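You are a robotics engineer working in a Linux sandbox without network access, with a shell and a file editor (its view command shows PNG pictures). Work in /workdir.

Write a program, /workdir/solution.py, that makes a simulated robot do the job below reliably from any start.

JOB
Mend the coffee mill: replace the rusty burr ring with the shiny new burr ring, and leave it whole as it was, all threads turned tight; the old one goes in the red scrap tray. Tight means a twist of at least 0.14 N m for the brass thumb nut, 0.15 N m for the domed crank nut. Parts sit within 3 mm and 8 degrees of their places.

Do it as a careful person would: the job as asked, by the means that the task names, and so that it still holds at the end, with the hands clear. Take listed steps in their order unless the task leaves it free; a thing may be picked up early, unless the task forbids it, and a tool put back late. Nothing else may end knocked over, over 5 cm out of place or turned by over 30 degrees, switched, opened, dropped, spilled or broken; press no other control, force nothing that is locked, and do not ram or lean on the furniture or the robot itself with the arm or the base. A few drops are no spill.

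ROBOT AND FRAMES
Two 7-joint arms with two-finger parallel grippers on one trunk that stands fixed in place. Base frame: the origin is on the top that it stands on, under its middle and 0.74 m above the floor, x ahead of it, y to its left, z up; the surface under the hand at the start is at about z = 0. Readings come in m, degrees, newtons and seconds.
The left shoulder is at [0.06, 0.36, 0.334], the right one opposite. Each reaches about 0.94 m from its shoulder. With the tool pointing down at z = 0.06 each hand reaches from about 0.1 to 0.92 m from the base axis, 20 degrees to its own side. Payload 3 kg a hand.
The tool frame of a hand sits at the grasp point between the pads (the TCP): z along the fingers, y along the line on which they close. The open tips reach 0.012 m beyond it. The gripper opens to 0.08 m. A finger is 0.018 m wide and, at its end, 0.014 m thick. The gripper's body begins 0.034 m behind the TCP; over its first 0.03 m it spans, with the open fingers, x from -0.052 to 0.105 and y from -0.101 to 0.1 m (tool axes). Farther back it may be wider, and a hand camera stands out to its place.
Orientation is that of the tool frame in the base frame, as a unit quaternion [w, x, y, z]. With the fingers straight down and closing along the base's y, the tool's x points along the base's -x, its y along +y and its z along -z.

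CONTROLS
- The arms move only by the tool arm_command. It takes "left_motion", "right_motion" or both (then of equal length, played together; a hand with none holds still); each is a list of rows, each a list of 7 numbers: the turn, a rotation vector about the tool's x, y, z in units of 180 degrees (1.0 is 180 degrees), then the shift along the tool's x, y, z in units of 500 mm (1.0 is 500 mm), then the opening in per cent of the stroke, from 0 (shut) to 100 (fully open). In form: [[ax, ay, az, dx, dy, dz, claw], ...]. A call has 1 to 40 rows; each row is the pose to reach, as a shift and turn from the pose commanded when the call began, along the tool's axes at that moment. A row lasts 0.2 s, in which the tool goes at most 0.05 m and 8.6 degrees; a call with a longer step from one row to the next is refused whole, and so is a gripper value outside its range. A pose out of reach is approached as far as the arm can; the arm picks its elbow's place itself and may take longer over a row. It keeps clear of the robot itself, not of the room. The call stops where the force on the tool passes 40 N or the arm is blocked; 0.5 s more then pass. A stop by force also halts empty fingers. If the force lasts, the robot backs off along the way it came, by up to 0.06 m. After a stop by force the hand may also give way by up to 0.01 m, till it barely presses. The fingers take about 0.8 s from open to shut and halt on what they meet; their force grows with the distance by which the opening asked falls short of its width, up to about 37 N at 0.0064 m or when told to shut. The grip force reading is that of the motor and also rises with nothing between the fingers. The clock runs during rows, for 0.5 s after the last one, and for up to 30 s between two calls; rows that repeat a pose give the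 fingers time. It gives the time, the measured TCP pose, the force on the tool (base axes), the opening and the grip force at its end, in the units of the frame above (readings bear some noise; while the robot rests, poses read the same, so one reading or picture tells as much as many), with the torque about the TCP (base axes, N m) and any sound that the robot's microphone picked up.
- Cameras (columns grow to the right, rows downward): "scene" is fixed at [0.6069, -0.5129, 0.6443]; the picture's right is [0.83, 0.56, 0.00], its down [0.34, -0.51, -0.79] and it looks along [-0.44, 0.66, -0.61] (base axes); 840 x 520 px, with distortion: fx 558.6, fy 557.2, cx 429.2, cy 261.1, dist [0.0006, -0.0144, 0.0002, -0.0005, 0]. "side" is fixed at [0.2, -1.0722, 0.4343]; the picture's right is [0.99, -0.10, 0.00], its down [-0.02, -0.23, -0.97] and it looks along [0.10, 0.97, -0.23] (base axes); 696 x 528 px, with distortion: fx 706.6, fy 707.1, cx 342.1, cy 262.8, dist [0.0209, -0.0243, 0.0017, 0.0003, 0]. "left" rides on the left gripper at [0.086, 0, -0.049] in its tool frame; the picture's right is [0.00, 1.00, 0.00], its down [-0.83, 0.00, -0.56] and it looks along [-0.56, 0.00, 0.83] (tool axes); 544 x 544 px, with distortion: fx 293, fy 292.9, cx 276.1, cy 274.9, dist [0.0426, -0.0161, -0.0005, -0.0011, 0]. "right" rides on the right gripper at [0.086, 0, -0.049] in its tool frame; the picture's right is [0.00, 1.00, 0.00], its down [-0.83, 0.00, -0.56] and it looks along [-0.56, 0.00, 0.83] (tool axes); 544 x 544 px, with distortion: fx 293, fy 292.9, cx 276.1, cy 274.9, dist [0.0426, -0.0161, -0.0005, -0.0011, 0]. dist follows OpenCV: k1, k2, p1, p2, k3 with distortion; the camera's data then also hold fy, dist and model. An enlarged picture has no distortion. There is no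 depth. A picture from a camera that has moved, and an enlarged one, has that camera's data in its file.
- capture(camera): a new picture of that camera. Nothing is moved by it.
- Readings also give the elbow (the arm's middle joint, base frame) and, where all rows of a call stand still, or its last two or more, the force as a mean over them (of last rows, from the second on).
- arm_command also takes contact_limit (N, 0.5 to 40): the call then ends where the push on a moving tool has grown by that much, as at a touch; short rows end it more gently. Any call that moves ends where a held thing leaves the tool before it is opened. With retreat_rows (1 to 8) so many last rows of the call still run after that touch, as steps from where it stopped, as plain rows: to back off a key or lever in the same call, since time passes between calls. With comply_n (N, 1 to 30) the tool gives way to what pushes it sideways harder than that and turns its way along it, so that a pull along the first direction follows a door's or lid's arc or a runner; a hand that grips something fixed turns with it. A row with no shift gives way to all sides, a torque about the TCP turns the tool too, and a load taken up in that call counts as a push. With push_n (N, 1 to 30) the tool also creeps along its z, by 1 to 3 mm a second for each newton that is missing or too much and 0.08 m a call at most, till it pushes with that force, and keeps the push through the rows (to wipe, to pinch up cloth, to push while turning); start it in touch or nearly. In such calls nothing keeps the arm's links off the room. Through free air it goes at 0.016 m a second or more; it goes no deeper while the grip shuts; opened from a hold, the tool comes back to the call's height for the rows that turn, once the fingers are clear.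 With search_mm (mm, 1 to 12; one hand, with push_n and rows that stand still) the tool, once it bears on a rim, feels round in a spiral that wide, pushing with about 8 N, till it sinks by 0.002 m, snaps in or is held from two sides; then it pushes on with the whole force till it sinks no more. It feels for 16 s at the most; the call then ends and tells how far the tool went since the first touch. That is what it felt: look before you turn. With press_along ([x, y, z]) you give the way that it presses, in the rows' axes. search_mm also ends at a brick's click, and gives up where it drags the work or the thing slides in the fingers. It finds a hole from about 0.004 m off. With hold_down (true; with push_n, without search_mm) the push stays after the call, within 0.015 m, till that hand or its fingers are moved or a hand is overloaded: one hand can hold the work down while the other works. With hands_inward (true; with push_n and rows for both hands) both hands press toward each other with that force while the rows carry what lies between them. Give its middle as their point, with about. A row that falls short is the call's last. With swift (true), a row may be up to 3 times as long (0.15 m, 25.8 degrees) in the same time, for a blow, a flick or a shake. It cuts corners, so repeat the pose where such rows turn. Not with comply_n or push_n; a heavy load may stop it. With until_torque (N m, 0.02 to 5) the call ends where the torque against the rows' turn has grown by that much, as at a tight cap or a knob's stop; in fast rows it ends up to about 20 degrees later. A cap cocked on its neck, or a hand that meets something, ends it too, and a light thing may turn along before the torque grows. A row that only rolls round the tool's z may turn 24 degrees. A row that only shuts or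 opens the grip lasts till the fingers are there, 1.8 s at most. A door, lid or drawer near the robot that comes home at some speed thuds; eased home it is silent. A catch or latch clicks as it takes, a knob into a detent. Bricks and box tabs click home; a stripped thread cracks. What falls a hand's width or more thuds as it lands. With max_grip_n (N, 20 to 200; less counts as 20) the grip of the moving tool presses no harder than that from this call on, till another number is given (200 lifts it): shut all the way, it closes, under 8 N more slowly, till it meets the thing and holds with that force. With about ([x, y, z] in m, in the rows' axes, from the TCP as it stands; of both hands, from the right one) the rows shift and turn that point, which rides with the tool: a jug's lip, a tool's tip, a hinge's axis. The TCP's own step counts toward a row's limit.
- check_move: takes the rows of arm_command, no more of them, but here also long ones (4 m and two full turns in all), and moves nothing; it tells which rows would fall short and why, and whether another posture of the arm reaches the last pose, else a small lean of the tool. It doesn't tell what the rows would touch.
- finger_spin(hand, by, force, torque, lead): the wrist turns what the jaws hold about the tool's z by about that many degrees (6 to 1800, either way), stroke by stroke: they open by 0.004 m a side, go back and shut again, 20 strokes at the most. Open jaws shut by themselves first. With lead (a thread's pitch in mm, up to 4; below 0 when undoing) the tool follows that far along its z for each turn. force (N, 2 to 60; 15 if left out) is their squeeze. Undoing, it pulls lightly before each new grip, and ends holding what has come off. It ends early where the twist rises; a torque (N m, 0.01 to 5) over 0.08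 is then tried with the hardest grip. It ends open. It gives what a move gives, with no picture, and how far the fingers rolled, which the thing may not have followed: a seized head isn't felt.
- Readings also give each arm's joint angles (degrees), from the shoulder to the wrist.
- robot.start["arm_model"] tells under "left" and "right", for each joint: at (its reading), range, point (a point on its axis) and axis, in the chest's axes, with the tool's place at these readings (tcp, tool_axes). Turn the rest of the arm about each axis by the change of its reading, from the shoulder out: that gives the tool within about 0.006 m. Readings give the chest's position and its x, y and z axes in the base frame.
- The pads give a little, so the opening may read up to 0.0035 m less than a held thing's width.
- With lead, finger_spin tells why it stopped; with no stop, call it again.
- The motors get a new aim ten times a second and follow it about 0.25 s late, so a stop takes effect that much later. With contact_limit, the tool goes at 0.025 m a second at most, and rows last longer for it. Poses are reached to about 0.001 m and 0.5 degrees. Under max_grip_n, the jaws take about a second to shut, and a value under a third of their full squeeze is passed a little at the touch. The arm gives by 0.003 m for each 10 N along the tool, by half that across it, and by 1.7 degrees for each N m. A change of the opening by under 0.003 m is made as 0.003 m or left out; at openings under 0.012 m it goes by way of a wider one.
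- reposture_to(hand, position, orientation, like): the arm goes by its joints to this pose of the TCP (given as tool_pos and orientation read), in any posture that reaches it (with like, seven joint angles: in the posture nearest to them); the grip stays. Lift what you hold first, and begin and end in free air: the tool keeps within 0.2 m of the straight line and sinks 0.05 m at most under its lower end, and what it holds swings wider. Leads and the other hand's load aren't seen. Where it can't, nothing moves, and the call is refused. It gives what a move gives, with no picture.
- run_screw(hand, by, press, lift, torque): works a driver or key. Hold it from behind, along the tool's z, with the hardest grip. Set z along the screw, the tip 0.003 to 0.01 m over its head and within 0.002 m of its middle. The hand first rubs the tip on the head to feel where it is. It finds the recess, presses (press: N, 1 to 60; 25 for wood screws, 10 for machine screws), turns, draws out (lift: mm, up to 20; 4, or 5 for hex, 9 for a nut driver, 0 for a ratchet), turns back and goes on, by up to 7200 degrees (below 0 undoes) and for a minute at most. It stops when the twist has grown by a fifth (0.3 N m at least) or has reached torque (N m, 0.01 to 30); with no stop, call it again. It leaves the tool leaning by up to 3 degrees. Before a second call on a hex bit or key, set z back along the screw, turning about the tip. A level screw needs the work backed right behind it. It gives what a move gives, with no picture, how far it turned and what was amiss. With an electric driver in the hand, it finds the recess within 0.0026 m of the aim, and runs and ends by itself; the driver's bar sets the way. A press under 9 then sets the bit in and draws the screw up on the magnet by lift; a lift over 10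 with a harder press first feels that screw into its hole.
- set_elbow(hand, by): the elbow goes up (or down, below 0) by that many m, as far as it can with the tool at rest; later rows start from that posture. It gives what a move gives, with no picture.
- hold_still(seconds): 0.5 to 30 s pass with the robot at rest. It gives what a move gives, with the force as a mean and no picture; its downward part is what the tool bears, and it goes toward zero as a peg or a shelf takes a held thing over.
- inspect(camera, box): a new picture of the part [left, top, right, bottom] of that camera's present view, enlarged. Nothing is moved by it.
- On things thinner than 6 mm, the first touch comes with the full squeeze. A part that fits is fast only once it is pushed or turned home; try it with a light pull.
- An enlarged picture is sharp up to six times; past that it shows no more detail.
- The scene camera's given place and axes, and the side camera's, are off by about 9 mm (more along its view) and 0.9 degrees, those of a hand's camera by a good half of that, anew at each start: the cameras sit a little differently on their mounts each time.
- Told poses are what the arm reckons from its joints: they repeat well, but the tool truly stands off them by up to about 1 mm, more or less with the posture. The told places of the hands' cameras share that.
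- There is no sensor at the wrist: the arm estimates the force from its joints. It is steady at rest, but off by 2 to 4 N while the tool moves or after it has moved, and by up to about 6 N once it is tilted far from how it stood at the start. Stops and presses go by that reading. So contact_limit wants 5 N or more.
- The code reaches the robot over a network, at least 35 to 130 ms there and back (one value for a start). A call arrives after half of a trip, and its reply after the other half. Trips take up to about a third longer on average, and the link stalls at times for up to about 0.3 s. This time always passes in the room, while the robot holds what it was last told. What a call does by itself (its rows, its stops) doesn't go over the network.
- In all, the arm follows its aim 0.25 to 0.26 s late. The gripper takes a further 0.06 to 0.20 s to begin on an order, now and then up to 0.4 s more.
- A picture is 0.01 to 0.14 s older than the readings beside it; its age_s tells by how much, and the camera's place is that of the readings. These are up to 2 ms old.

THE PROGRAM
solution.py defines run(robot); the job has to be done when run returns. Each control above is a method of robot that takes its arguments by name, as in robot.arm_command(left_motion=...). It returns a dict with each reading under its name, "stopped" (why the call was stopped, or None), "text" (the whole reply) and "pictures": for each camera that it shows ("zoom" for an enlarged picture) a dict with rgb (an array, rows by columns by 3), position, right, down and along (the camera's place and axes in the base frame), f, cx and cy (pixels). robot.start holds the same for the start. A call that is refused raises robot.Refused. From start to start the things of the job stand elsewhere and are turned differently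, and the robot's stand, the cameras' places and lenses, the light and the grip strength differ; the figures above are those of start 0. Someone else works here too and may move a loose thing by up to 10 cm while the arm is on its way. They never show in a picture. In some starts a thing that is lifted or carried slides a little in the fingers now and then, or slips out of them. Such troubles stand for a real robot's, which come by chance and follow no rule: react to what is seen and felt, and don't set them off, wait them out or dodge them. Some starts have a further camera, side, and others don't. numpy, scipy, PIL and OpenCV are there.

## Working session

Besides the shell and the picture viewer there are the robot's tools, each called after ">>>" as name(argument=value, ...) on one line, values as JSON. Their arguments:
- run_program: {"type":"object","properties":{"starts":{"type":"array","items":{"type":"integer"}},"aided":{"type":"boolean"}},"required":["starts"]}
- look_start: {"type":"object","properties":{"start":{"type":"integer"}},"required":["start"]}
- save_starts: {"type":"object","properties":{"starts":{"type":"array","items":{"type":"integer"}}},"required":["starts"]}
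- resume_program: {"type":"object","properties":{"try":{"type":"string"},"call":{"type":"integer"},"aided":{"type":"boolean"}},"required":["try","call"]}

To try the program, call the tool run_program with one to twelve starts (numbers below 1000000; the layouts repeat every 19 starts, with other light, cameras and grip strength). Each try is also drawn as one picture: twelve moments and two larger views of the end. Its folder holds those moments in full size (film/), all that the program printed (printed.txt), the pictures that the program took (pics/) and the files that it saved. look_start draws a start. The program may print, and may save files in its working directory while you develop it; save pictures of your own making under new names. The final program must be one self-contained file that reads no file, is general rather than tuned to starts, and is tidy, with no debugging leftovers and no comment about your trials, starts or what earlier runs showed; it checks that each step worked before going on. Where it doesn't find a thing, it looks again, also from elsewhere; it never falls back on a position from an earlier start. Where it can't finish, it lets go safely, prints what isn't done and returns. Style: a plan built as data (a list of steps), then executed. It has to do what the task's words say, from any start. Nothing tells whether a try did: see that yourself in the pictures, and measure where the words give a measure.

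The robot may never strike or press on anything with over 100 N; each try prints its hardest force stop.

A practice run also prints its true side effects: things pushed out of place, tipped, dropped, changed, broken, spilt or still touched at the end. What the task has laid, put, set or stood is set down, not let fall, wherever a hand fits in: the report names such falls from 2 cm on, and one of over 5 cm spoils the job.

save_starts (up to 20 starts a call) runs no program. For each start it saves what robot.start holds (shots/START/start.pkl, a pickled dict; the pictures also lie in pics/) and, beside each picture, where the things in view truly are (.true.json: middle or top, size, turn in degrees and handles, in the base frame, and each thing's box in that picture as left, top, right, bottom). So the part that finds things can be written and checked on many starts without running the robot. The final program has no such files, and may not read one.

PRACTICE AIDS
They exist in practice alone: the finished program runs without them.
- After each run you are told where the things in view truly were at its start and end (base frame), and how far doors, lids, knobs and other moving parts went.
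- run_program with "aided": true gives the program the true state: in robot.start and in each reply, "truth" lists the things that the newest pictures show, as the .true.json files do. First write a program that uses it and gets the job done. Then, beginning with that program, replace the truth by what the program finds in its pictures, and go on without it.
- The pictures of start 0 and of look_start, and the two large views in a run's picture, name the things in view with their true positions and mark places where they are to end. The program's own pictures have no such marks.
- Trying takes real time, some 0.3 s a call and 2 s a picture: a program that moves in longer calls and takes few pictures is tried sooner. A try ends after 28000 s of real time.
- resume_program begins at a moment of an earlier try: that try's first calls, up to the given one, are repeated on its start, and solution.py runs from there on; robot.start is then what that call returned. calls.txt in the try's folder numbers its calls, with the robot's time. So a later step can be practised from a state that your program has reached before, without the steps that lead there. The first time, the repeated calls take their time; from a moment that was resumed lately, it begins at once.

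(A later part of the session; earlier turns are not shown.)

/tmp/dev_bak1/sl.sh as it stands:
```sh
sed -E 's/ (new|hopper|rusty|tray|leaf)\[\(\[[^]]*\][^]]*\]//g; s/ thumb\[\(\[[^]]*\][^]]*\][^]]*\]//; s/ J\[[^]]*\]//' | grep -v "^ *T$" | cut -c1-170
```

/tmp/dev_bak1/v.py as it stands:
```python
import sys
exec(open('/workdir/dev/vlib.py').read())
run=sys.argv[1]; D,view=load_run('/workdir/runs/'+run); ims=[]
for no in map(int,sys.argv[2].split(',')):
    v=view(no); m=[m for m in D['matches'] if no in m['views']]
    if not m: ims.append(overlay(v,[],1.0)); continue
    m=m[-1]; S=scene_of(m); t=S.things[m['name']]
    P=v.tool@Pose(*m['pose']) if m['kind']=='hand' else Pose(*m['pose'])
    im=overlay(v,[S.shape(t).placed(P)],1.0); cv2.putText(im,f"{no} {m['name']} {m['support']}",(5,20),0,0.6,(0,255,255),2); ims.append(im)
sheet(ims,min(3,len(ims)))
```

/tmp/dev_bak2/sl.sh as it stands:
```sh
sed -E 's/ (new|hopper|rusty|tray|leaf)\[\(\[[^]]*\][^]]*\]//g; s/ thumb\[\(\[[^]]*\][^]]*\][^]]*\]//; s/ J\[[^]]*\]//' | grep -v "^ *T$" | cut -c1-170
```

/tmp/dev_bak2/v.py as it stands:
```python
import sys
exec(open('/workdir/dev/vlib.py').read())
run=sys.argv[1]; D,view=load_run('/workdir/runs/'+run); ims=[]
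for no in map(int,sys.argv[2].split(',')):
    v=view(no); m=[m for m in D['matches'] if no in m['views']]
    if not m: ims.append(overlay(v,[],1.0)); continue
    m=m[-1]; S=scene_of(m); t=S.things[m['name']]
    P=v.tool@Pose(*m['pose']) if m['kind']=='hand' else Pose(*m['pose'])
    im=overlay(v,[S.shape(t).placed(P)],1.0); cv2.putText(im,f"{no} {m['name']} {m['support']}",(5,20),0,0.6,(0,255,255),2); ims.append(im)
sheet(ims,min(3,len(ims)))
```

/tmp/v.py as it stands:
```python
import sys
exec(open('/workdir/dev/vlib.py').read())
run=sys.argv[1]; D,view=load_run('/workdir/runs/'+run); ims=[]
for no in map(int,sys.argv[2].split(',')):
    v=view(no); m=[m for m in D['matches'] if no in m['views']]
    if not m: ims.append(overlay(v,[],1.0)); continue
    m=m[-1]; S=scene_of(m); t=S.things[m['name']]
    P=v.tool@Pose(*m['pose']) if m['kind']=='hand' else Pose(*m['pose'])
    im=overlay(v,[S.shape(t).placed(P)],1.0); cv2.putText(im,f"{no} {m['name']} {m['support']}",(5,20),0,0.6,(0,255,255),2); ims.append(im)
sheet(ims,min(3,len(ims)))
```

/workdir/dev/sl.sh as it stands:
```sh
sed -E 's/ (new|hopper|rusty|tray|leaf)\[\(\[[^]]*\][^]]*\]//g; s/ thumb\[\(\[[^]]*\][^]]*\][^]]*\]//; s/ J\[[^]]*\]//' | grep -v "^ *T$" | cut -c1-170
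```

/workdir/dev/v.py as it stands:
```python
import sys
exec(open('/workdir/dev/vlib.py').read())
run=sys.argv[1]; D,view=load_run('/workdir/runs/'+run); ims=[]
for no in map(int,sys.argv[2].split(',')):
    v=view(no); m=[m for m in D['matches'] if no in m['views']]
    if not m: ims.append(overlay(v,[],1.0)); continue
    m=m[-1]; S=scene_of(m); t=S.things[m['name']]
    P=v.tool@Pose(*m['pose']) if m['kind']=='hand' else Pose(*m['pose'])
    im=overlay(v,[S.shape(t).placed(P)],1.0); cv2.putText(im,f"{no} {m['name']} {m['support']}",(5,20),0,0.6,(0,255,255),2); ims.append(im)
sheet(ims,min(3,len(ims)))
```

```bash
cd /workdir; L=runs/045_start50/log.txt; n=$(grep -n "STEP lay_aside second" $L | head -1 | cut -d: -f1); tail -n +$n $L | head -62 | sed -E 's/ (new|hopper|rusty|tray|leaf)\[\(\[[^]]*\][^]]*\]//g' | cut -c1-220
```

```text
STEP lay_aside second thumb nut call 161 t327.4
  take_off second thumb nut 
  travel  merit 1.45 to (0.1764,0.1803,0.2600|-58.3,180.0) end (0.1764,0.1803,0.2600|-70.8,180.0) q[ 78.   5.  -0. 123.   0.  52. -44.]
    #162 t329.3 Rarm5 p[0.2072, 0.0162, 0.2606] F[1.0, 1.6, 0.8] Tz-0.2 w0.0348 g0.1 J[67, -19, 2, 151, 1, 48, -22]  
    #163 t330.9 Rrep0 p[0.1768, 0.1805, 0.2602] F[1.5, 1.2, -0.4] Tz0.02 w0.0348 g0.0 J[72, 6, 6, 123, -1, 52, -43]  
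    #164 t331.6 Rarm1 p[0.1766, 0.1804, 0.26] F[1.5, 1.2, -0.4] Tz0.03 w0.0348 g0.1 J[72, 6, 6, 123, -1, 52, -43]  
  CHECK right hand would fall short: row 4, 5 (row 4: the arm would meet the robot's body; short by 0.004 m and 0.0 degrees; another posture of the arm reaches the last pose)
  travel  merit 1.43 to (0.1764,0.1803,0.2600|-178.3,180.0) end (0.1764,0.1803,0.2600|-70.8,180.0) q[ 78.   5.  -0. 123.   0.  52.  76.]
    #166 t335.4 Rrep0 p[0.1768, 0.1805, 0.2606] F[-0.8, 1.1, 1.4] Tz-0.12 w0.0348 g0.0 J[74, 6, 4, 123, 0, 52, 76]  
    #167 t336.2 Rarm1 p[0.1764, 0.1803, 0.2602] F[-1.3, 0.9, 1.1] Tz-0.13 w0.0348 g0.0 J[74, 6, 4, 123, 0, 52, 76]  
  CHECK right hand would fall short: row 4, 5 (row 4: the arm would meet the robot's body; short by 0.004 m and 0.0 degrees; another posture of the arm reaches the last pose)
  travel  merit 1.13 to (0.1764,0.1803,0.2600|-118.3,180.0) end (0.1764,0.1803,0.2600|-70.8,180.0) q[ 74.   5.   4. 123.  -0.  52.  17.]
    #169 t338.6 Rrep0 p[0.1764, 0.1805, 0.2602] F[0.3, 1.2, 1.8] Tz0.0 w0.0348 g0.1 J[70, 6, 8, 123, -1, 52, 17]  
    #170 t339.4 Rarm1 p[0.1763, 0.1805, 0.2602] F[0.2, 1.3, 1.8] Tz0.01 w0.0348 g0.1 J[70, 6, 8, 123, -1, 52, 17]  
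  CHECK right hand would fall short: row 3, 4 (row 3: the arm would meet the robot's body; short by 0.004 m and 0.0 degrees; another posture of the arm reaches the last pose)
  travel  merit 1.07 to (0.1764,0.1803,0.2600|1.7,180.0) end (0.1764,0.1803,0.2600|109.2,180.0) q[ 23.  10.  56. 123. -10.  52. -97.]
    #172 t343.1 Rrep0 p[0.1768, 0.1805, 0.2598] F[-0.2, 1.2, 0.3] Tz0.06 w0.0348 g0.0 J[24, 10, 55, 123, -10, 52, -97]  
    #173 t343.9 Rarm1 p[0.1769, 0.1804, 0.2598] F[-0.3, 0.9, 0.5] Tz0.05 w0.0348 g0.1 J[24, 10, 55, 123, -10, 52, -97]  
  CHECK right hand would fall short: row 4, 5 (row 4: the arm would meet the robot's body; short by 0.004 m and 0.0 degrees; another posture of the arm reaches the last pose)
  travel  merit 0.76 to (0.1764,0.1803,0.2600|121.7,180.0) end (0.1764,0.1803,0.2600|109.2,180.0) q[   1.   36.   85.  120.  -41.   63. -196.]
    #175 t347.1 Rrep0 p[0.1764, 0.1803, 0.2601] F[1.7, 0.1, 1.6] Tz-0.02 w0.0348 g0.1 J[1, 37, 85, 120, -42, 64, -195]  
    #176 t347.9 Rarm1 p[0.1765, 0.1803, 0.26] F[1.9, 0.2, 1.8] Tz0.01 w0.0348 g0.0 J[1, 37, 85, 120, -42, 64, -195]  
  CHECK right hand would fall short: row 4, 5 (row 4: the arm would meet the robot's body; short by 0.004 m and 0.0 degrees; another posture of the arm reaches the last pose)
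  travel  merit 0.69 to (0.1764,0.1803,0.2600|61.7,180.0) end (0.1764,0.1803,0.2600|109.2,180.0) q[  10.   16.   71.  122.  -19.   54. -151.]
    #178 t349.9 Rrep0 p[0.1772, 0.1801, 0.2599] F[0.9, 0.9, -0.8] Tz-0.06 w0.0348 g0.1 J[9, 16, 71, 122, -19, 54, -150]  
    #179 t350.6 Rarm1 p[0.1764, 0.1803, 0.2602] F[0.3, 0.6, -0.9] Tz-0.07 w0.0348 g0.1 J[9, 16, 71, 122, -19, 54, -151]  
  CHECK right hand would fall short: row 3, 4 (row 3: the arm would meet the robot's body; short by 0.004 m and 0.0 degrees; another posture of the arm reaches the last pose)
  travel  merit 0.43 to (0.1764,0.1803,0.2600|-58.3,180.0) end (0.1764,0.1803,0.2600|-94.6,180.0) q[ 78.   5.  -0. 123.   0.  52. -44.]
    #181 t354.1 Rrep0 p[0.1765, 0.1807, 0.2601] F[1.4, 1.6, -0.2] Tz-0.13 w0.0348 g0.1 J[74, 6, 4, 123, 0, 52, -43]  
    #182 t354.9 Rarm1 p[0.1765, 0.1808, 0.2599] F[1.5, 1.5, 0.2] Tz-0.12 w0.0348 g0.1 J[74, 6, 4, 123, 0, 52, -44]  
  CHECK right hand would fall short: row 4, 5 (row 4: the arm would meet the robot's body; short by 0.004 m and 0.0 degrees; another posture of the arm reaches the last pose)
  travel  merit 0.52 to (0.1764,0.1803,0.2600|-34.6,180.0) end (0.1764,0.1803,0.2600|-70.8,180.0) q[ 77.   5.   1. 123.  -0.  52. -67.]
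    #184 t356.5 Rrep0 p[0.1765, 0.1808, 0.2599] F[1.7, 0.4, 0.3] Tz-0.03 w0.0348 g0.1 J[73, 6, 5, 123, -1, 52, -67]  
    #185 t357.2 Rarm1 p[0.1765, 0.1808, 0.2599] F[1.7, 0.1, 0.2] Tz-0.03 w0.0348 g0.0 J[73, 6, 5, 123, -1, 52, -67]  
    #187 t358.2 Rarm2 p[0.1765, 0.1808, 0.2599] F[1.8, 0.4, 0.2] Tz-0.03 w0.0348 g0.0 J[73, 6, 5, 123, -1, 52, -67]  
    #189 t359.6 Rarm4 p[0.1759, 0.18, 0.2598] F[1.1, 0.9, -0.8] Tz-0.01 w0.0348 g0.3 J[74, 6, 4, 123, -1, 52, -7]  
  =best_match coffee mill (0.1766,0.1797,0.0000|-163.1,0.0) ([188, 190], 0.71) was (0.1764,0.1803,0.0000|-163.3,0.0)
    #191 t361.7 Rarm3 p[0.2083, 0.2397, 0.1997] F[0.4, 1.0, -1.6] Tz0.01 w0.0348 g0.0 J[78, 21, -2, 111, 1, 48, -10]  
    #192 t362.6 Rarm1 p[0.2086, 0.2393, 0.1997] F[-0.1, 0.2, -1.4] Tz0.04 w0.0298 g0.1 J[78, 20, -2, 111, 1, 48, -10]  
    #193 t363.4 Rarm1 p[0.2088, 0.2394, 0.1734] F[1.4, 0.1, 0.6] Tz0.16 w0.0298 g0.0 J[77, 23, -1, 112, 1, 45, -10]  
    #194 t366.6 Rarm13 p[0.2087, 0.2392, 0.114] F[-1.3, 1.5, 0.2] Tz0.13 w0.0298 g0.0 J[77, 29, -1, 112, 0, 38, -10]  
    #195 t367.7 Rarm1 p[0.2085, 0.2402, 0.1142] F[-2.3, 2.8, 0.2] Tz0.06 w0.0206 g33.8 J[77, 29, -1, 112, 0, 39, -10]  
  unscrew second thumb nut 
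    #196 t381.1 Rarm40 p[0.2086, 0.24, 0.1138] F[-1.0, 2.5, 1.6] Tz0.06 w0.0206 g34.3 J[73, 29, 3, 112, -2, 39, -32]  
        T thumb[([0.208, 0.016, 0.008], 139.0, 0), ([0.209, 0.24, 0.103], -21.0, 0)]
    #197 t396.3 Rarm40 p[0.2094, 0.2396, 0.1139] F[0.9, 2.6, 0.5] Tz0.0 w0.0212 g34.4 J[74, 29, 3, 112, -2, 39, -32]  
        T box[([0.177, 0.181, 0.087], -164.0, 0)] thumb[([0.208, 0.016, 0.008], 139.0, 0), ([0.209, 0.241, 0.104], 173.0, 0)]
    #198 t411.4 Rarm40 p[0.2095, 0.2394, 0.1143] F[3.3, 0.5, 0.0] Tz-0.05 w0.0206 g34.3 J[72, 29, 4, 112, -3, 39, -31]  
        T box[([0.177, 0.181, 0.087], -163.0, 0)] thumb[([0.208, 0.016, 0.008], 139.0, 0), ([0.209, 0.241, 0.104], 5.0, 0)]
    #199 t427.6 Rarm40 p[0.2096, 0.2393, 0.1138] F[3.6, -1.8, 2.7] Tz0.06 w0.0212 g33.7 J[72, 29, 4, 112, -3, 39, -32]  
        T box[([0.177, 0.182, 0.087], -163.0, 0)] thumb[([0.208, 0.016, 0.008], 139.0, 0), ([0.209, 0.241, 0.105], -162.0, 0)]
    #200 t442.8 Rarm40 p[0.2094, 0.2399, 0.1142] F[2.4, 3.5, 1.4] Tz-0.08 w0.0206 g34.9 J[73, 29, 3, 112, -2, 39, -32]  
        T thumb[([0.208, 0.016, 0.008], 139.0, 0), ([0.209, 0.242, 0.106], 31.0, 0)]
    #201 t458.9 Rarm40 p[0.2098, 0.2395, 0.1141] F[2.7, 0.5, 2.1] Tz-0.04 w0.021 g34.4 J[74, 29, 3, 112, -2, 39, -32]  
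        T thumb[([0.208, 0.016, 0.008], 139.0, 0), ([0.209, 0.242, 0.106], -137.0, 0)]
    #202 t471.7 Rarm40 p[0.2096, 0.2395, 0.1136] F[2.5, 3.1, -0.9] Tz0.1 w0.0212 g33.6 J[73, 29, 3, 112, -2, 38, -32]  
        T box[([0.176, 0.183, 0.087], -163.0, 0)] thumb[([0.208, 0.016, 0.008], 139.0, 0), ([0.209, 0.243, 0.106], -13.0, 0)]
    #203 t487.3 Rarm40 p[0.2094, 0.2406, 0.1139] F[3.7, 6.2, -0.2] Tz-0.05 w0.0208 g34.0 J[73, 29, 4, 112, -3, 39, -31]  
        T box[([0.177, 0.183, 0.087], -163.0, 0)] thumb[([0.208, 0.016, 0.008], 139.0, 0), ([0.209, 0.243, 0.107], -180.0, 0)]
    #204 t503.9 Rarm40 p[0.2098, 0.2404, 0.1139] F[4.1, 6.1, 0.7] Tz0.02 w0.0212 g34.2 J[72, 29, 4, 112, -3, 39, -32]  
        T box[([0.177, 0.184, 0.087], -163.0, 0)] thumb[([0.208, 0.016, 0.008], 139.0, 0), ([0.209, 0.244, 0.107], 13.0, 0)]
    #205 t519.9 Rarm40 p[0.2105, 0.2405, 0.1141] F[3.9, 4.1, -0.4] Tz-0.06 w0.0212 g33.5 J[72, 29, 4, 112, -3, 39, -32]  
```

```bash
cd /workdir; L=runs/045_start53/log.txt; n=$(grep -n "merit 0.26" $L | head -1 | cut -d: -f1); tail -n +$n $L | head -45 | sed -E 's/ (new|hopper|rusty|tray|leaf)\[\(\[[^]]*\][^]]*\]//g' | cut -c1-220; n=$(grep -n "PRINT take off the first" $L | head -1 | cut -d: -f1); sed -n "$((n-12)),$((n+6))p" $L | bash dev/sl.sh
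```

```text
  travel  merit 0.26 to (0.1647,0.1832,0.2600|-2.9,180.0) end (0.1647,0.1832,0.2600|-39.1,180.0) q[ 76.   6.   3. 123.  -0.  52. -98.]
    #171 t357.5 Rrep0 p[0.1645, 0.1834, 0.2596] F[0.1, -1.3, -0.6] Tz-0.07 w0.08 g0.1 J[72, 6, 8, 123, -1, 52, -97]  
    #172 t358.3 Rarm1 p[0.1643, 0.1834, 0.2596] F[0.2, -1.3, -0.6] Tz-0.05 w0.08 g0.0 J[72, 6, 8, 123, -1, 52, -97]  
    #174 t359.5 Rarm2 p[0.1643, 0.1834, 0.2596] F[0.1, -1.2, -0.5] Tz-0.05 w0.08 g0.0 J[72, 6, 8, 123, -1, 52, -97]  
    #176 t361.1 Rarm4 p[0.1644, 0.183, 0.2596] F[0.1, -0.5, -1.2] Tz-0.03 w0.08 g0.1 J[73, 6, 6, 123, -1, 52, -37]  
  =best_match coffee mill (0.1646,0.1824,0.0000|-131.0,0.0) ([175, 177], 0.71) was (0.1647,0.1832,0.0000|-131.6,0.0)
    #178 t363.1 Rarm3 p[0.1594, 0.2502, 0.1998] F[0.2, -0.8, -0.6] Tz-0.1 w0.08 g0.0 J[78, 21, 4, 111, -2, 49, -36]  
    #179 t364.5 Rarm1 p[0.1595, 0.2502, 0.1995] F[0.4, -0.5, -0.5] Tz-0.11 w0.0302 g0.0 J[77, 21, 4, 111, -2, 49, -36]  
    #180 t365.4 Rarm1 p[0.1595, 0.2501, 0.1739] F[0.3, -1.6, 0.1] Tz-0.03 w0.0302 g0.0 J[77, 23, 4, 112, -2, 46, -36]  
    #181 t368.6 Rarm13 p[0.16, 0.2506, 0.1145] F[-0.3, 0.0, -0.1] Tz-0.02 w0.0302 g0.1 J[77, 29, 4, 112, -3, 39, -35]  
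    #182 t369.6 Rarm1 p[0.1595, 0.2506, 0.1145] F[-1.0, 0.2, -0.7] Tz-0.03 w0.0207 g35.7 J[77, 29, 4, 112, -3, 39, -35]  
        T box[([0.164, 0.183, 0.087], -131.0, 0)] thumb[([0.304, 0.051, 0.008], 134.0, 0), ([0.159, 0.251, 0.103], -131.0, 0)]
  unscrew second thumb nut 
    #183 t384.8 Rarm40 p[0.1604, 0.2503, 0.1142] F[-0.1, 0.9, -0.6] Tz-0.06 w0.0207 g36.4 J[74, 30, 7, 112, -6, 39, -57]  
        T thumb[([0.304, 0.051, 0.008], 134.0, 0), ([0.16, 0.251, 0.104], 61.0, 0)]
    #184 t400.3 Rarm40 p[0.1599, 0.2508, 0.1137] F[-0.1, -0.1, -0.7] Tz-0.01 w0.0208 g35.8 J[73, 30, 8, 112, -6, 39, -57]  
        T thumb[([0.304, 0.051, 0.008], 134.0, 0), ([0.159, 0.251, 0.104], -107.0, 0)]
    #185 t415.9 Rarm40 p[0.1604, 0.2504, 0.1142] F[1.4, 1.8, -2.3] Tz-0.1 w0.021 g36.1 J[73, 30, 8, 112, -6, 39, -57]  
        T box[([0.163, 0.184, 0.087], -131.0, 0)] thumb[([0.304, 0.051, 0.008], 134.0, 0), ([0.159, 0.252, 0.105], 86.0, 0)]
    #186 t432.0 Rarm40 p[0.1598, 0.2508, 0.1139] F[0.1, 1.1, -1.0] Tz-0.03 w0.0207 g35.7 J[73, 30, 8, 112, -6, 39, -57]  
        T thumb[([0.304, 0.051, 0.008], 134.0, 0), ([0.159, 0.252, 0.105], -82.0, 0)]
    #187 t447.6 Rarm40 p[0.1606, 0.2505, 0.1145] F[1.4, 1.4, -0.9] Tz-0.03 w0.0211 g35.9 J[73, 29, 8, 112, -6, 39, -57]  
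        T thumb[([0.304, 0.051, 0.008], 134.0, 0), ([0.158, 0.252, 0.106], 110.0, 0)]
    #188 t461.1 Rarm40 p[0.1608, 0.2507, 0.1141] F[2.3, 1.7, -1.2] Tz-0.07 w0.0208 g36.1 J[74, 29, 7, 112, -5, 38, -58]  
        T box[([0.163, 0.185, 0.087], -131.0, 0)] thumb[([0.304, 0.051, 0.008], 134.0, 0), ([0.158, 0.253, 0.106], -109.0, 0)]
    #189 t477.7 Rarm40 p[0.1603, 0.2512, 0.1146] F[1.9, 1.7, 1.2] Tz-0.03 w0.0211 g35.9 J[74, 30, 8, 112, -6, 39, -58]  
        T box[([0.162, 0.185, 0.087], -131.0, 0)] thumb[([0.304, 0.051, 0.008], 134.0, 0), ([0.158, 0.253, 0.107], 82.0, 0)]
    #190 t493.6 Rarm40 p[0.1607, 0.2511, 0.1144] F[1.4, 6.2, -0.5] Tz-0.13 w0.0208 g36.0 J[74, 30, 7, 112, -6, 39, -57]  
        T box[([0.161, 0.186, 0.087], -131.0, 0)] thumb[([0.304, 0.051, 0.008], 134.0, 0), ([0.157, 0.254, 0.107], -86.0, 0)]
    #191 t510.8 Rarm40 p[0.1608, 0.2517, 0.1141] F[1.9, 4.8, 1.5] Tz-0.07 w0.0211 g36.0 J[73, 30, 8, 112, -6, 39, -57]  
        T box[([0.161, 0.187, 0.087], -132.0, 0)] thumb[([0.304, 0.051, 0.008], 134.0, 0), ([0.157, 0.255, 0.108], 106.0, 0)]
    #192 t527.1 Rarm40 p[0.1594, 0.2478, 0.113] F[-2.4, -5.3, -1.8] Tz-0.63 w0.0 g27.7 J[73, 30, 8, 112, -8, 40, -54]  
        T box[([0.165, 0.196, 0.087], -118.0, 0)] thumb[([0.304, 0.051, 0.008], 134.0, 0), ([0.144, 0.261, 0.108], -131.0, 0)]
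PRINT take off the second thumb nut: the fingers lost the second thumb nut
  recover  
    #193 t529.0 Rarm6 p[0.1596, 0.25, 0.1337] F[0.5, -0.7, -0.4] Tz-0.07 w0.0 g27.2 J[73, 27, 8, 112, -6, 41, -57]  
        T box[([0.164, 0.196, 0.087], -117.0, 0)] thumb[([0.304, 0.051, 0.008], 134.0, 0), ([0.143, 0.261, 0.108], -125.0, 0)]
    #194 t530.0 Rarm2 p[0.1596, 0.2499, 0.1997] F[0.0, 0.0, -0.4] Tz0.09 w0.0 g28.4 J[72, 21, 10, 111, -5, 48, -58]  
    #195 t531.2 Rarm3 p[0.1641, 0.1828, 0.2592] F[0.0, 1.0, -0.5] Tz-0.01 w0.0 g28.2 J[69, 6, 11, 123, -1, 51, -62]  
  find coffee mill 
  travel  merit 1.94 to (0.2237,0.1928,0.4600|-170.0,158.0) end (0.2237,0.1928,0.4600|-170.0,158.0) q[63. 10.  4. 86. 18. 96. 57.]
    #196 t534.9 Rrep0 p[0.2233, 0.1929, 0.4603] F[-0.6, -0.9, -1.9] Tz-0.17 w0.0 g27.7 J[64, 10, 4, 86, 18, 96, 57]  
    #197 t535.7 Rarm1 p[0.2233, 0.1931, 0.4602] F[-0.6, -0.9, -1.8] Tz-0.16 w0.0 g27.8 J[64, 10, 4, 86, 18, 96, 57]  
    #199 t537.3 Rarm1 p[0.2232, 0.1931, 0.4601] F[-0.6, -1.0, -1.9] Tz-0.18 w0.0797 g0.1 J[64, 10, 4, 86, 18, 96, 57]  
  =best_match coffee mill (0.1658,0.1873,0.0000|-128.7,0.0) ([200], 0.13) was (0.1646,0.1824,0.0000|-131.0,0.0)
  travel  merit 1.99 to (0.3040,0.0521,0.2600|-90.0,180.0) end (0.3040,0.0521,0.0162|-90.0,180.0) q[ 61.  -6.  -1. 137.  -0.  49. -30.]
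    #130 t303.8 Rarm3 p[0.164, 0.1839, 0.2598] F[0.7, -0.7, -0.9] Tz-0.01 w0.0208 g35.9  
    #131 t305.5 Rrep0 p[0.3043, 0.0515, 0.2601] F[-0.1, 0.2, -1.0] Tz-0.11 w0.0208 g36.5  
    #132 t306.4 Rarm1 p[0.3039, 0.052, 0.2601] F[-0.1, 0.2, -1.1] Tz-0.1 w0.0208 g35.7  
  =check_load  first thumb nut  inside [ 0.1  0.  -0.1][-0.  0.  0.] seen [ 0.4 -0.2 -1.3][-0.   0.7 -0.1] ([134], 0.86)
    #135 t308.5 Rarm5 p[0.304, 0.0522, 0.0736] F[-0.3, -1.0, 0.2] Tz-0.1 w0.0208 g36.2  
    #136 t311.2 Rarm9 p[0.3038, 0.0518, 0.0311] F[0.7, -0.5, -0.5] Tz-0.06 w0.0 g28.2 stopped in row 9 (right hand): the held thing left the tool; the commanded pose is n
PRINT take off the first thumb nut: the first thumb nut is not held as it was
  recover  
    #137 t312.0 Rarm1 p[0.3038, 0.0519, 0.0312] F[0.6, -0.5, -0.6] Tz-0.06 w0.0 g27.5  
    #138 t313.7 Rarm5 p[0.3037, 0.0521, 0.0512] F[-0.9, -2.5, -1.7] Tz-0.08 w0.0 g27.5  
    #139 t314.5 Rarm1 p[0.3032, 0.0514, 0.0724] F[-0.5, -0.6, 0.0] Tz-0.06 w0.0 g28.0  
    #140 t316.1 Rarm5 p[0.3035, 0.0512, 0.2599] F[-1.5, 0.9, -0.3] Tz-0.09 w0.0 g28.4  
  find domed nut 
```

```bash
cd /workdir; L=runs/045_start60/log.txt; grep -v "^ *#\|^ *T \|travel\|check_load" $L | cut -c1-170 | awk '/STEP refit new/{f=1} f' | head -120
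```

```text
STEP refit new burr ring call 241 t520.4
  =ease_of_taking new burr ring 3 grips 1.33
  pick_up new burr ring 
  =best_match new burr ring (0.2627,-0.0014,0.0000|13.4,0.0) ([248], 0.47) was (0.2615,0.0007,0.0000|11.3,0.0)
  =best_match new burr ring (0.2627,-0.0015,0.0000|13.4,0.0) ([248], 0.47) was (0.2615,0.0007,0.0000|11.3,0.0)
  =locate new burr ring at [0.261 0.001 0.011] (0.2621,-0.0002,-0.0019|-168.8,4.1) mid [ 0.2624 -0.001   0.0091] ([248], np.float64(0.57)) 1s
PRINT fit the new burr ring: the new burr ring has moved
  recover  
  find first thumb nut 
  =best_match first thumb nut (0.1600,0.0537,0.0000|59.7,0.0) ([256], 0.95) was (0.1608,0.0524,0.0000|59.7,0.0)
  find new burr ring 
  hunt new burr ring 
  =locate new burr ring at [ 0.262 -0.001  0.   ] (0.2633,-0.0023,0.0000|-170.0,0.0) mid [ 0.2633 -0.0023  0.011 ] ([262, 264], np.float64(0.36)) 6s
  =guesses new burr ring ['(0.2600,0.0000,0.0000|0.0,0.0)', '(0.2600,0.2600,0.0000|0.0,0.0)', '(0.0840,-0.5560,0.0000|0.0,0.0)']
  =locate new burr ring at [0.26 0.   0.  ] (0.2632,-0.0027,0.0000|-168.6,0.0) mid [ 0.2632 -0.0027  0.011 ] ([285, 287], np.float64(0.35)) 5s
  =locate new burr ring at [0.26 0.26 0.  ] (0.3457,0.2324,0.0212|-55.8,85.7) mid [0.3361 0.2269 0.022 ] ([293, 295], np.float64(0.32)) 5s
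  =locate new burr ring at [ 0.084 -0.556  0.   ] (0.0708,-0.5712,0.0192|0.7,91.2) mid [ 0.071  -0.5822  0.0189] ([302, 304], np.float64(0.21)) 6s
  =locate new burr ring at [ 0.382 -0.001  0.   ] (0.3682,0.0275,0.0229|88.7,90.0) mid [0.3792 0.0272 0.0229] ([310, 312], np.float64(0.42)) 4s
  =locate new burr ring at [0.322 0.103 0.   ] (0.2769,0.0696,0.0247|-163.1,86.3) mid [0.2714 0.0791 0.0254] ([318, 320], np.float64(0.36)) 5s
  =locate new burr ring at [0.202 0.103 0.   ] (0.1821,0.1576,0.0224|92.2,87.2) mid [0.1931 0.1585 0.023 ] ([326, 328], np.float64(0.22)) 5s
  =locate new burr ring at [ 0.142 -0.001  0.   ] (0.1811,0.0593,0.0196|-124.1,88.5) mid [0.172  0.0654 0.0199] ([334, 336], np.float64(0.16)) 5s
  =locate new burr ring at [ 0.202 -0.105  0.   ] (0.1893,-0.1502,0.0238|121.0,98.1) mid [ 0.1986 -0.1446  0.0222] ([342, 344], np.float64(0.3)) 6s
  =locate new burr ring at [ 0.322 -0.105  0.   ] (0.3735,-0.0665,0.0263|95.8,97.8) mid [ 0.3844 -0.0668  0.0248] ([350, 352], np.float64(0.29)) 4s
STEP refit new burr ring call 352 t699.3
  shift new burr ring 
  =ease_of_taking new burr ring 24 grips 0.63
  pick_up new burr ring 
  =best_match new burr ring (0.3663,0.0261,0.0239|88.3,93.1) ([358], 0.21) was (0.3682,0.0275,0.0229|88.7,90.0)
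  =best_match new burr ring (0.3640,0.0258,0.0226|87.2,83.4) ([358], 0.22) was (0.3682,0.0275,0.0229|88.7,90.0)
  =locate new burr ring at [0.379 0.027 0.023] (0.4071,0.0257,0.0233|-173.4,89.8) mid [0.4058 0.0366 0.0233] ([358], np.float64(0.43)) 1s
PRINT fit the new burr ring: the new burr ring has moved
  recover  
  find new burr ring 
  hunt new burr ring 
  =locate new burr ring at [0.406 0.037 0.   ] (0.3753,-0.0397,0.0249|91.5,92.6) mid [ 0.3863 -0.04    0.0244] ([367, 369], np.float64(0.47)) 3s
  =guesses new burr ring ['(0.2600,0.0000,0.0000|0.0,0.0)', '(0.2600,0.2600,0.0000|0.0,0.0)', '(0.0440,-0.5600,0.0000|0.0,0.0)']
  =locate new burr ring at [0.26 0.   0.  ] (0.2629,-0.0028,0.0000|-168.2,0.0) mid [ 0.2629 -0.0028  0.011 ] ([390, 392], np.float64(0.4)) 7s
  =locate new burr ring at [0.26 0.26 0.  ] (0.3436,0.2336,0.0208|-42.0,83.7) mid [0.3339 0.2286 0.022 ] ([398, 400], np.float64(0.28)) 5s
  =locate new burr ring at [ 0.044 -0.56   0.   ] (0.0270,-0.5567,0.0171|0.9,93.5) mid [ 0.0272 -0.5676  0.0165] ([407, 409], np.float64(0.2)) 6s
  =locate new burr ring at [0.526 0.037 0.   ] (0.5925,-0.0132,0.0000|-20.0,0.0) mid [ 0.5925 -0.0132  0.011 ] ([416, 418], np.float64(0.0)) 1s
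  =locate new burr ring at [0.466 0.14  0.   ] (0.3854,0.1733,0.0201|77.9,90.0) mid [0.3961 0.171  0.0201] ([424, 426], np.float64(0.34)) 2s
  =locate new burr ring at [0.346 0.14  0.   ] (0.3823,0.1610,0.0197|79.5,88.5) mid [0.3931 0.1586 0.02  ] ([432, 434], np.float64(0.24)) 4s
  =locate new burr ring at [0.286 0.037 0.   ] (0.2614,-0.0011,0.0000|7.6,0.0) mid [ 0.2614 -0.0011  0.011 ] ([440, 442], np.float64(0.4)) 6s
  =locate new burr ring at [ 0.346 -0.067  0.   ] (0.3843,-0.0448,0.0243|85.4,98.1) mid [ 0.3952 -0.0441  0.0227] ([448, 450], np.float64(0.3)) 6s
  =locate new burr ring at [ 0.466 -0.067  0.   ] (0.4085,-0.0591,0.0290|-81.6,93.3) mid [ 0.3976 -0.0588  0.0283] ([456, 458], np.float64(0.44)) 2s
STEP refit new burr ring call 458 t874.3
  shift new burr ring 
  =ease_of_taking new burr ring 24 grips 0.42
  pick_up new burr ring 
  =best_match new burr ring (0.3808,-0.0363,0.0200|78.3,81.1) ([464], 0.28) was (0.3753,-0.0397,0.0249|91.5,92.6)
  =best_match new burr ring (0.3891,-0.0342,0.0131|61.9,72.1) ([464], 0.35) was (0.3753,-0.0397,0.0249|91.5,92.6)
  =locate new burr ring at [ 0.386 -0.04   0.024] (0.3913,-0.0381,0.0125|85.8,82.3) mid [ 0.4022 -0.0389  0.014 ] ([464], np.float64(0.32)) 1s
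PRINT fit the new burr ring: the new burr ring has moved
  recover  
  find new burr ring 
  hunt new burr ring 
  =locate new burr ring at [ 0.4   -0.035  0.   ] (0.3741,-0.0470,0.0244|86.7,92.1) mid [ 0.385  -0.0472  0.024 ] ([473, 475], np.float64(0.42)) 3s
  =guesses new burr ring ['(0.2600,0.0000,0.0000|0.0,0.0)', '(0.2560,0.2560,0.0000|0.0,0.0)', '(0.3840,0.1040,0.0000|0.0,0.0)']
  =locate new burr ring at [0.26 0.   0.  ] (0.2628,-0.0027,0.0000|-168.3,0.0) mid [ 0.2628 -0.0027  0.011 ] ([496, 498], np.float64(0.4)) 5s
  =locate new burr ring at [0.256 0.256 0.   ] (0.2119,0.2371,0.0204|42.4,86.4) mid [0.2174 0.2276 0.0211] ([504, 506], np.float64(0.31)) 4s
  =locate new burr ring at [0.384 0.104 0.   ] (0.3832,0.1533,0.0261|-60.5,90.1) mid [0.3737 0.1478 0.0261] ([512, 514], np.float64(0.28)) 3s
  =locate new burr ring at [ 0.52  -0.035  0.   ] (0.5913,0.0137,0.0000|180.0,0.0) mid [0.5913 0.0137 0.011 ] ([521, 523], np.float64(0.0)) 1s
  =locate new burr ring at [0.46  0.069 0.   ] (0.3785,0.1452,0.0205|76.4,92.0) mid [0.3893 0.143  0.0201] ([529, 531], np.float64(0.33)) 2s
  =locate new burr ring at [0.34  0.069 0.   ] (0.3753,0.0714,0.0195|87.6,95.3) mid [0.3863 0.0709 0.0185] ([537, 539], np.float64(0.32)) 4s
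  =locate new burr ring at [ 0.28  -0.035  0.   ] (0.2608,-0.0038,0.0004|10.8,2.9) mid [ 0.2607 -0.0033  0.0114] ([545, 547], np.float64(0.42)) 5s
  =locate new burr ring at [ 0.34  -0.139  0.   ] (0.3642,-0.1347,0.0124|88.7,101.6) mid [ 0.375  -0.135   0.0101] ([553, 555], np.float64(0.33)) 5s
  =locate new burr ring at [ 0.46  -0.139  0.   ] (0.4138,-0.1837,0.0193|176.0,91.6) mid [ 0.4146 -0.1727  0.019 ] ([561, 563], np.float64(0.43)) 3s
STEP refit new burr ring call 563 t1025.0
  shift new burr ring 
  =ease_of_taking new burr ring 24 grips 0.23
  pick_up new burr ring 
  =best_match new burr ring (0.4173,-0.1811,0.0186|172.1,82.2) ([569], 0.16) was (0.4138,-0.1837,0.0193|176.0,91.6)
  =best_match new burr ring (0.4168,-0.1806,0.0187|169.8,79.4) ([569], 0.16) was (0.4138,-0.1837,0.0193|176.0,91.6)
  =locate new burr ring at [ 0.415 -0.173  0.019] (0.4319,-0.1809,0.0198|-79.2,77.5) mid [ 0.4251 -0.1892  0.0222] ([569], np.float64(0.27)) 1s
PRINT fit the new burr ring: the new burr ring is not where it was
  recover  
STEP refit new burr ring call 572 t1043.3
  find new burr ring 
  hunt new burr ring 
  =locate new burr ring at [ 0.415 -0.173  0.   ] (0.4136,-0.1800,0.0277|-170.1,88.0) mid [ 0.4131 -0.169   0.0281] ([578, 580], np.float64(0.29)) 6s
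  =guesses new burr ring ['(0.2600,0.0000,0.0000|0.0,0.0)', '(0.2560,0.2560,0.0000|0.0,0.0)', '(0.3840,0.1000,0.0000|0.0,0.0)']
  =locate new burr ring at [0.26 0.   0.  ] (0.2631,-0.0026,0.0000|-169.8,0.0) mid [ 0.2631 -0.0026  0.011 ] ([601, 603], np.float64(0.38)) 7s
  =locate new burr ring at [0.256 0.256 0.   ] (0.2249,0.2447,0.0204|29.9,86.5) mid [0.2304 0.2352 0.021 ] ([609, 611], np.float64(0.32)) 6s
  =locate new burr ring at [0.384 0.1   0.   ] (0.3809,0.1568,0.0244|-61.5,90.4) mid [0.3714 0.1513 0.0243] ([617, 619], np.float64(0.26)) 5s
  =locate new burr ring at [ 0.535 -0.173  0.   ] (0.5529,-0.1851,0.0155|178.8,86.6) mid [ 0.5531 -0.1741  0.0162] ([626, 628], np.float64(0.37)) 5s
  =locate new burr ring at [ 0.475 -0.069  0.   ] None mid None ([635, 637], 0.0) 0s
  =locate new burr ring at [ 0.355 -0.069  0.   ] (0.3865,-0.0502,0.0229|117.4,94.6) mid [ 0.3974 -0.0491  0.022 ] ([643, 645], np.float64(0.26)) 5s
  =locate new burr ring at [ 0.295 -0.173  0.   ] (0.2261,-0.2220,0.0040|118.0,0.0) mid [ 0.2261 -0.222   0.015 ] ([651, 653], np.float64(0.21)) 5s
  =locate new burr ring at [ 0.355 -0.277  0.   ] (0.2784,-0.2508,0.0222|157.8,90.3) mid [ 0.2826 -0.2407  0.0222] ([659, 661], np.float64(0.09)) 6s
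  =locate new burr ring at [ 0.475 -0.277  0.   ] (0.5069,-0.3262,0.0201|171.2,90.9) mid [ 0.5084 -0.3153  0.02  ] ([668, 670], np.float64(0.25)) 6s
  =ease_of_taking new burr ring 3 grips 1.35
  pick_up new burr ring 
  =best_match new burr ring (0.2625,-0.0015,0.0000|-166.6,0.0) ([676], 0.48) was (0.2631,-0.0026,0.0000|-169.8,0.0)
  =best_match new burr ring (0.2625,-0.0010,0.0000|-169.0,0.0) ([676], 0.55) was (0.2631,-0.0026,0.0000|-169.8,0.0)
  =locate new burr ring at [ 0.263 -0.003  0.011] (0.2615,-0.0007,-0.0022|-168.9,3.8) mid [ 0.2621 -0.0012  0.0088] ([676], np.float64(0.64)) 1s
PRINT fit the new burr ring: the new burr ring has moved
  recover  
  find first thumb nut 
  =best_match first thumb nut (0.1602,0.0538,0.0000|59.7,0.0) ([684], 0.96) was (0.1600,0.0537,0.0000|59.7,0.0)
  find new burr ring 
  hunt new burr ring 
  =locate new burr ring at [ 0.262 -0.001  0.   ] (0.2638,-0.0025,0.0000|-166.7,0.0) mid [ 0.2638 -0.0025  0.011 ] ([690, 692], np.float64(0.39)) 7s
  =guesses new burr ring ['(0.2600,0.0000,0.0000|0.0,0.0)', '(0.2560,0.2560,0.0000|0.0,0.0)', '(0.1080,-0.5560,0.0000|0.0,0.0)']
  =locate new burr ring at [0.26 0.   0.  ] (0.2617,-0.0031,0.0000|-169.6,3.3) mid [ 0.2613 -0.0026  0.011 ] ([713, 715], np.float64(0.44)) 7s
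  =locate new burr ring at [0.256 0.256 0.   ] (0.2242,0.2440,0.0207|33.2,86.6) mid [0.2297 0.2344 0.0214] ([721, 723], np.float64(0.31)) 6s
  =locate new burr ring at [ 0.108 -0.556  0.   ] (0.0718,-0.5700,0.0160|0.1,91.4) mid [ 0.0718 -0.581   0.0157] ([730, 732], np.float64(0.26)) 7s
  =locate new burr ring at [ 0.382 -0.001  0.   ] (0.3748,-0.0405,0.0249|94.7,88.1) mid [ 0.3858 -0.0407  0.0253] ([738, 740], np.float64(0.42)) 5s
  =locate new burr ring at [0.322 0.103 0.   ] (0.2763,0.0694,0.0231|-163.2,86.4) mid [0.2708 0.0789 0.0238] ([746, 748], np.float64(0.4)) 5s
  =locate new burr ring at [0.202 0.103 0.   ] (0.1851,0.1628,0.0175|82.6,84.3) mid [0.1958 0.1648 0.0186] ([754, 756], np.float64(0.17)) 6s
  =locate new burr ring at [ 0.142 -0.001  0.   ] (0.1935,0.0409,0.0188|-123.0,92.0) mid [0.1843 0.0469 0.0185] ([762, 764], np.float64(0.21)) 7s
  =locate new burr ring at [ 0.202 -0.105  0.   ] (0.1887,-0.1503,0.0225|121.5,97.8) mid [ 0.1981 -0.1446  0.021 ] ([770, 772], np.float64(0.31)) 7s
  =locate new burr ring at [ 0.322 -0.105  0.   ] (0.3656,-0.1362,0.0127|88.8,98.0) mid [ 0.3765 -0.1364  0.0112] ([778, 780], np.float64(0.28)) 7s
STEP refit new burr ring call 780 t1396.2
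  shift new burr ring 
  =ease_of_taking new burr ring 60 grips 1.89
  pick_up new burr ring 
  =best_match new burr ring (0.2619,-0.0008,0.0003|-168.5,2.0) ([786, 788], 0.55) was (0.2617,-0.0031,0.0000|-169.6,3.3)
  =locate new burr ring at [ 0.261 -0.003  0.011] (0.2619,-0.0008,0.0003|-168.6,2.0) mid [ 0.2619 -0.0004  0.0113] ([786, 788], np.float64(0.55)) 2s
  park  
  =lower  err [-0.2  0.4 -0. ] F[-0.6  0.7  1.6] new burr ring
```

```bash
cd /workdir; grep "=calibrate" runs/045_start60/log.txt; python3 dev/v.py 045_start60 248,262,264,310,312,367
```

```text
  =calibrate  (0.2752,0.1698,0.0000|-63.5,0.0) [-1.9  1.5 -1.2][ 0.1 -0.4 -0.1] ([24, 26, 28], 0.46)
```

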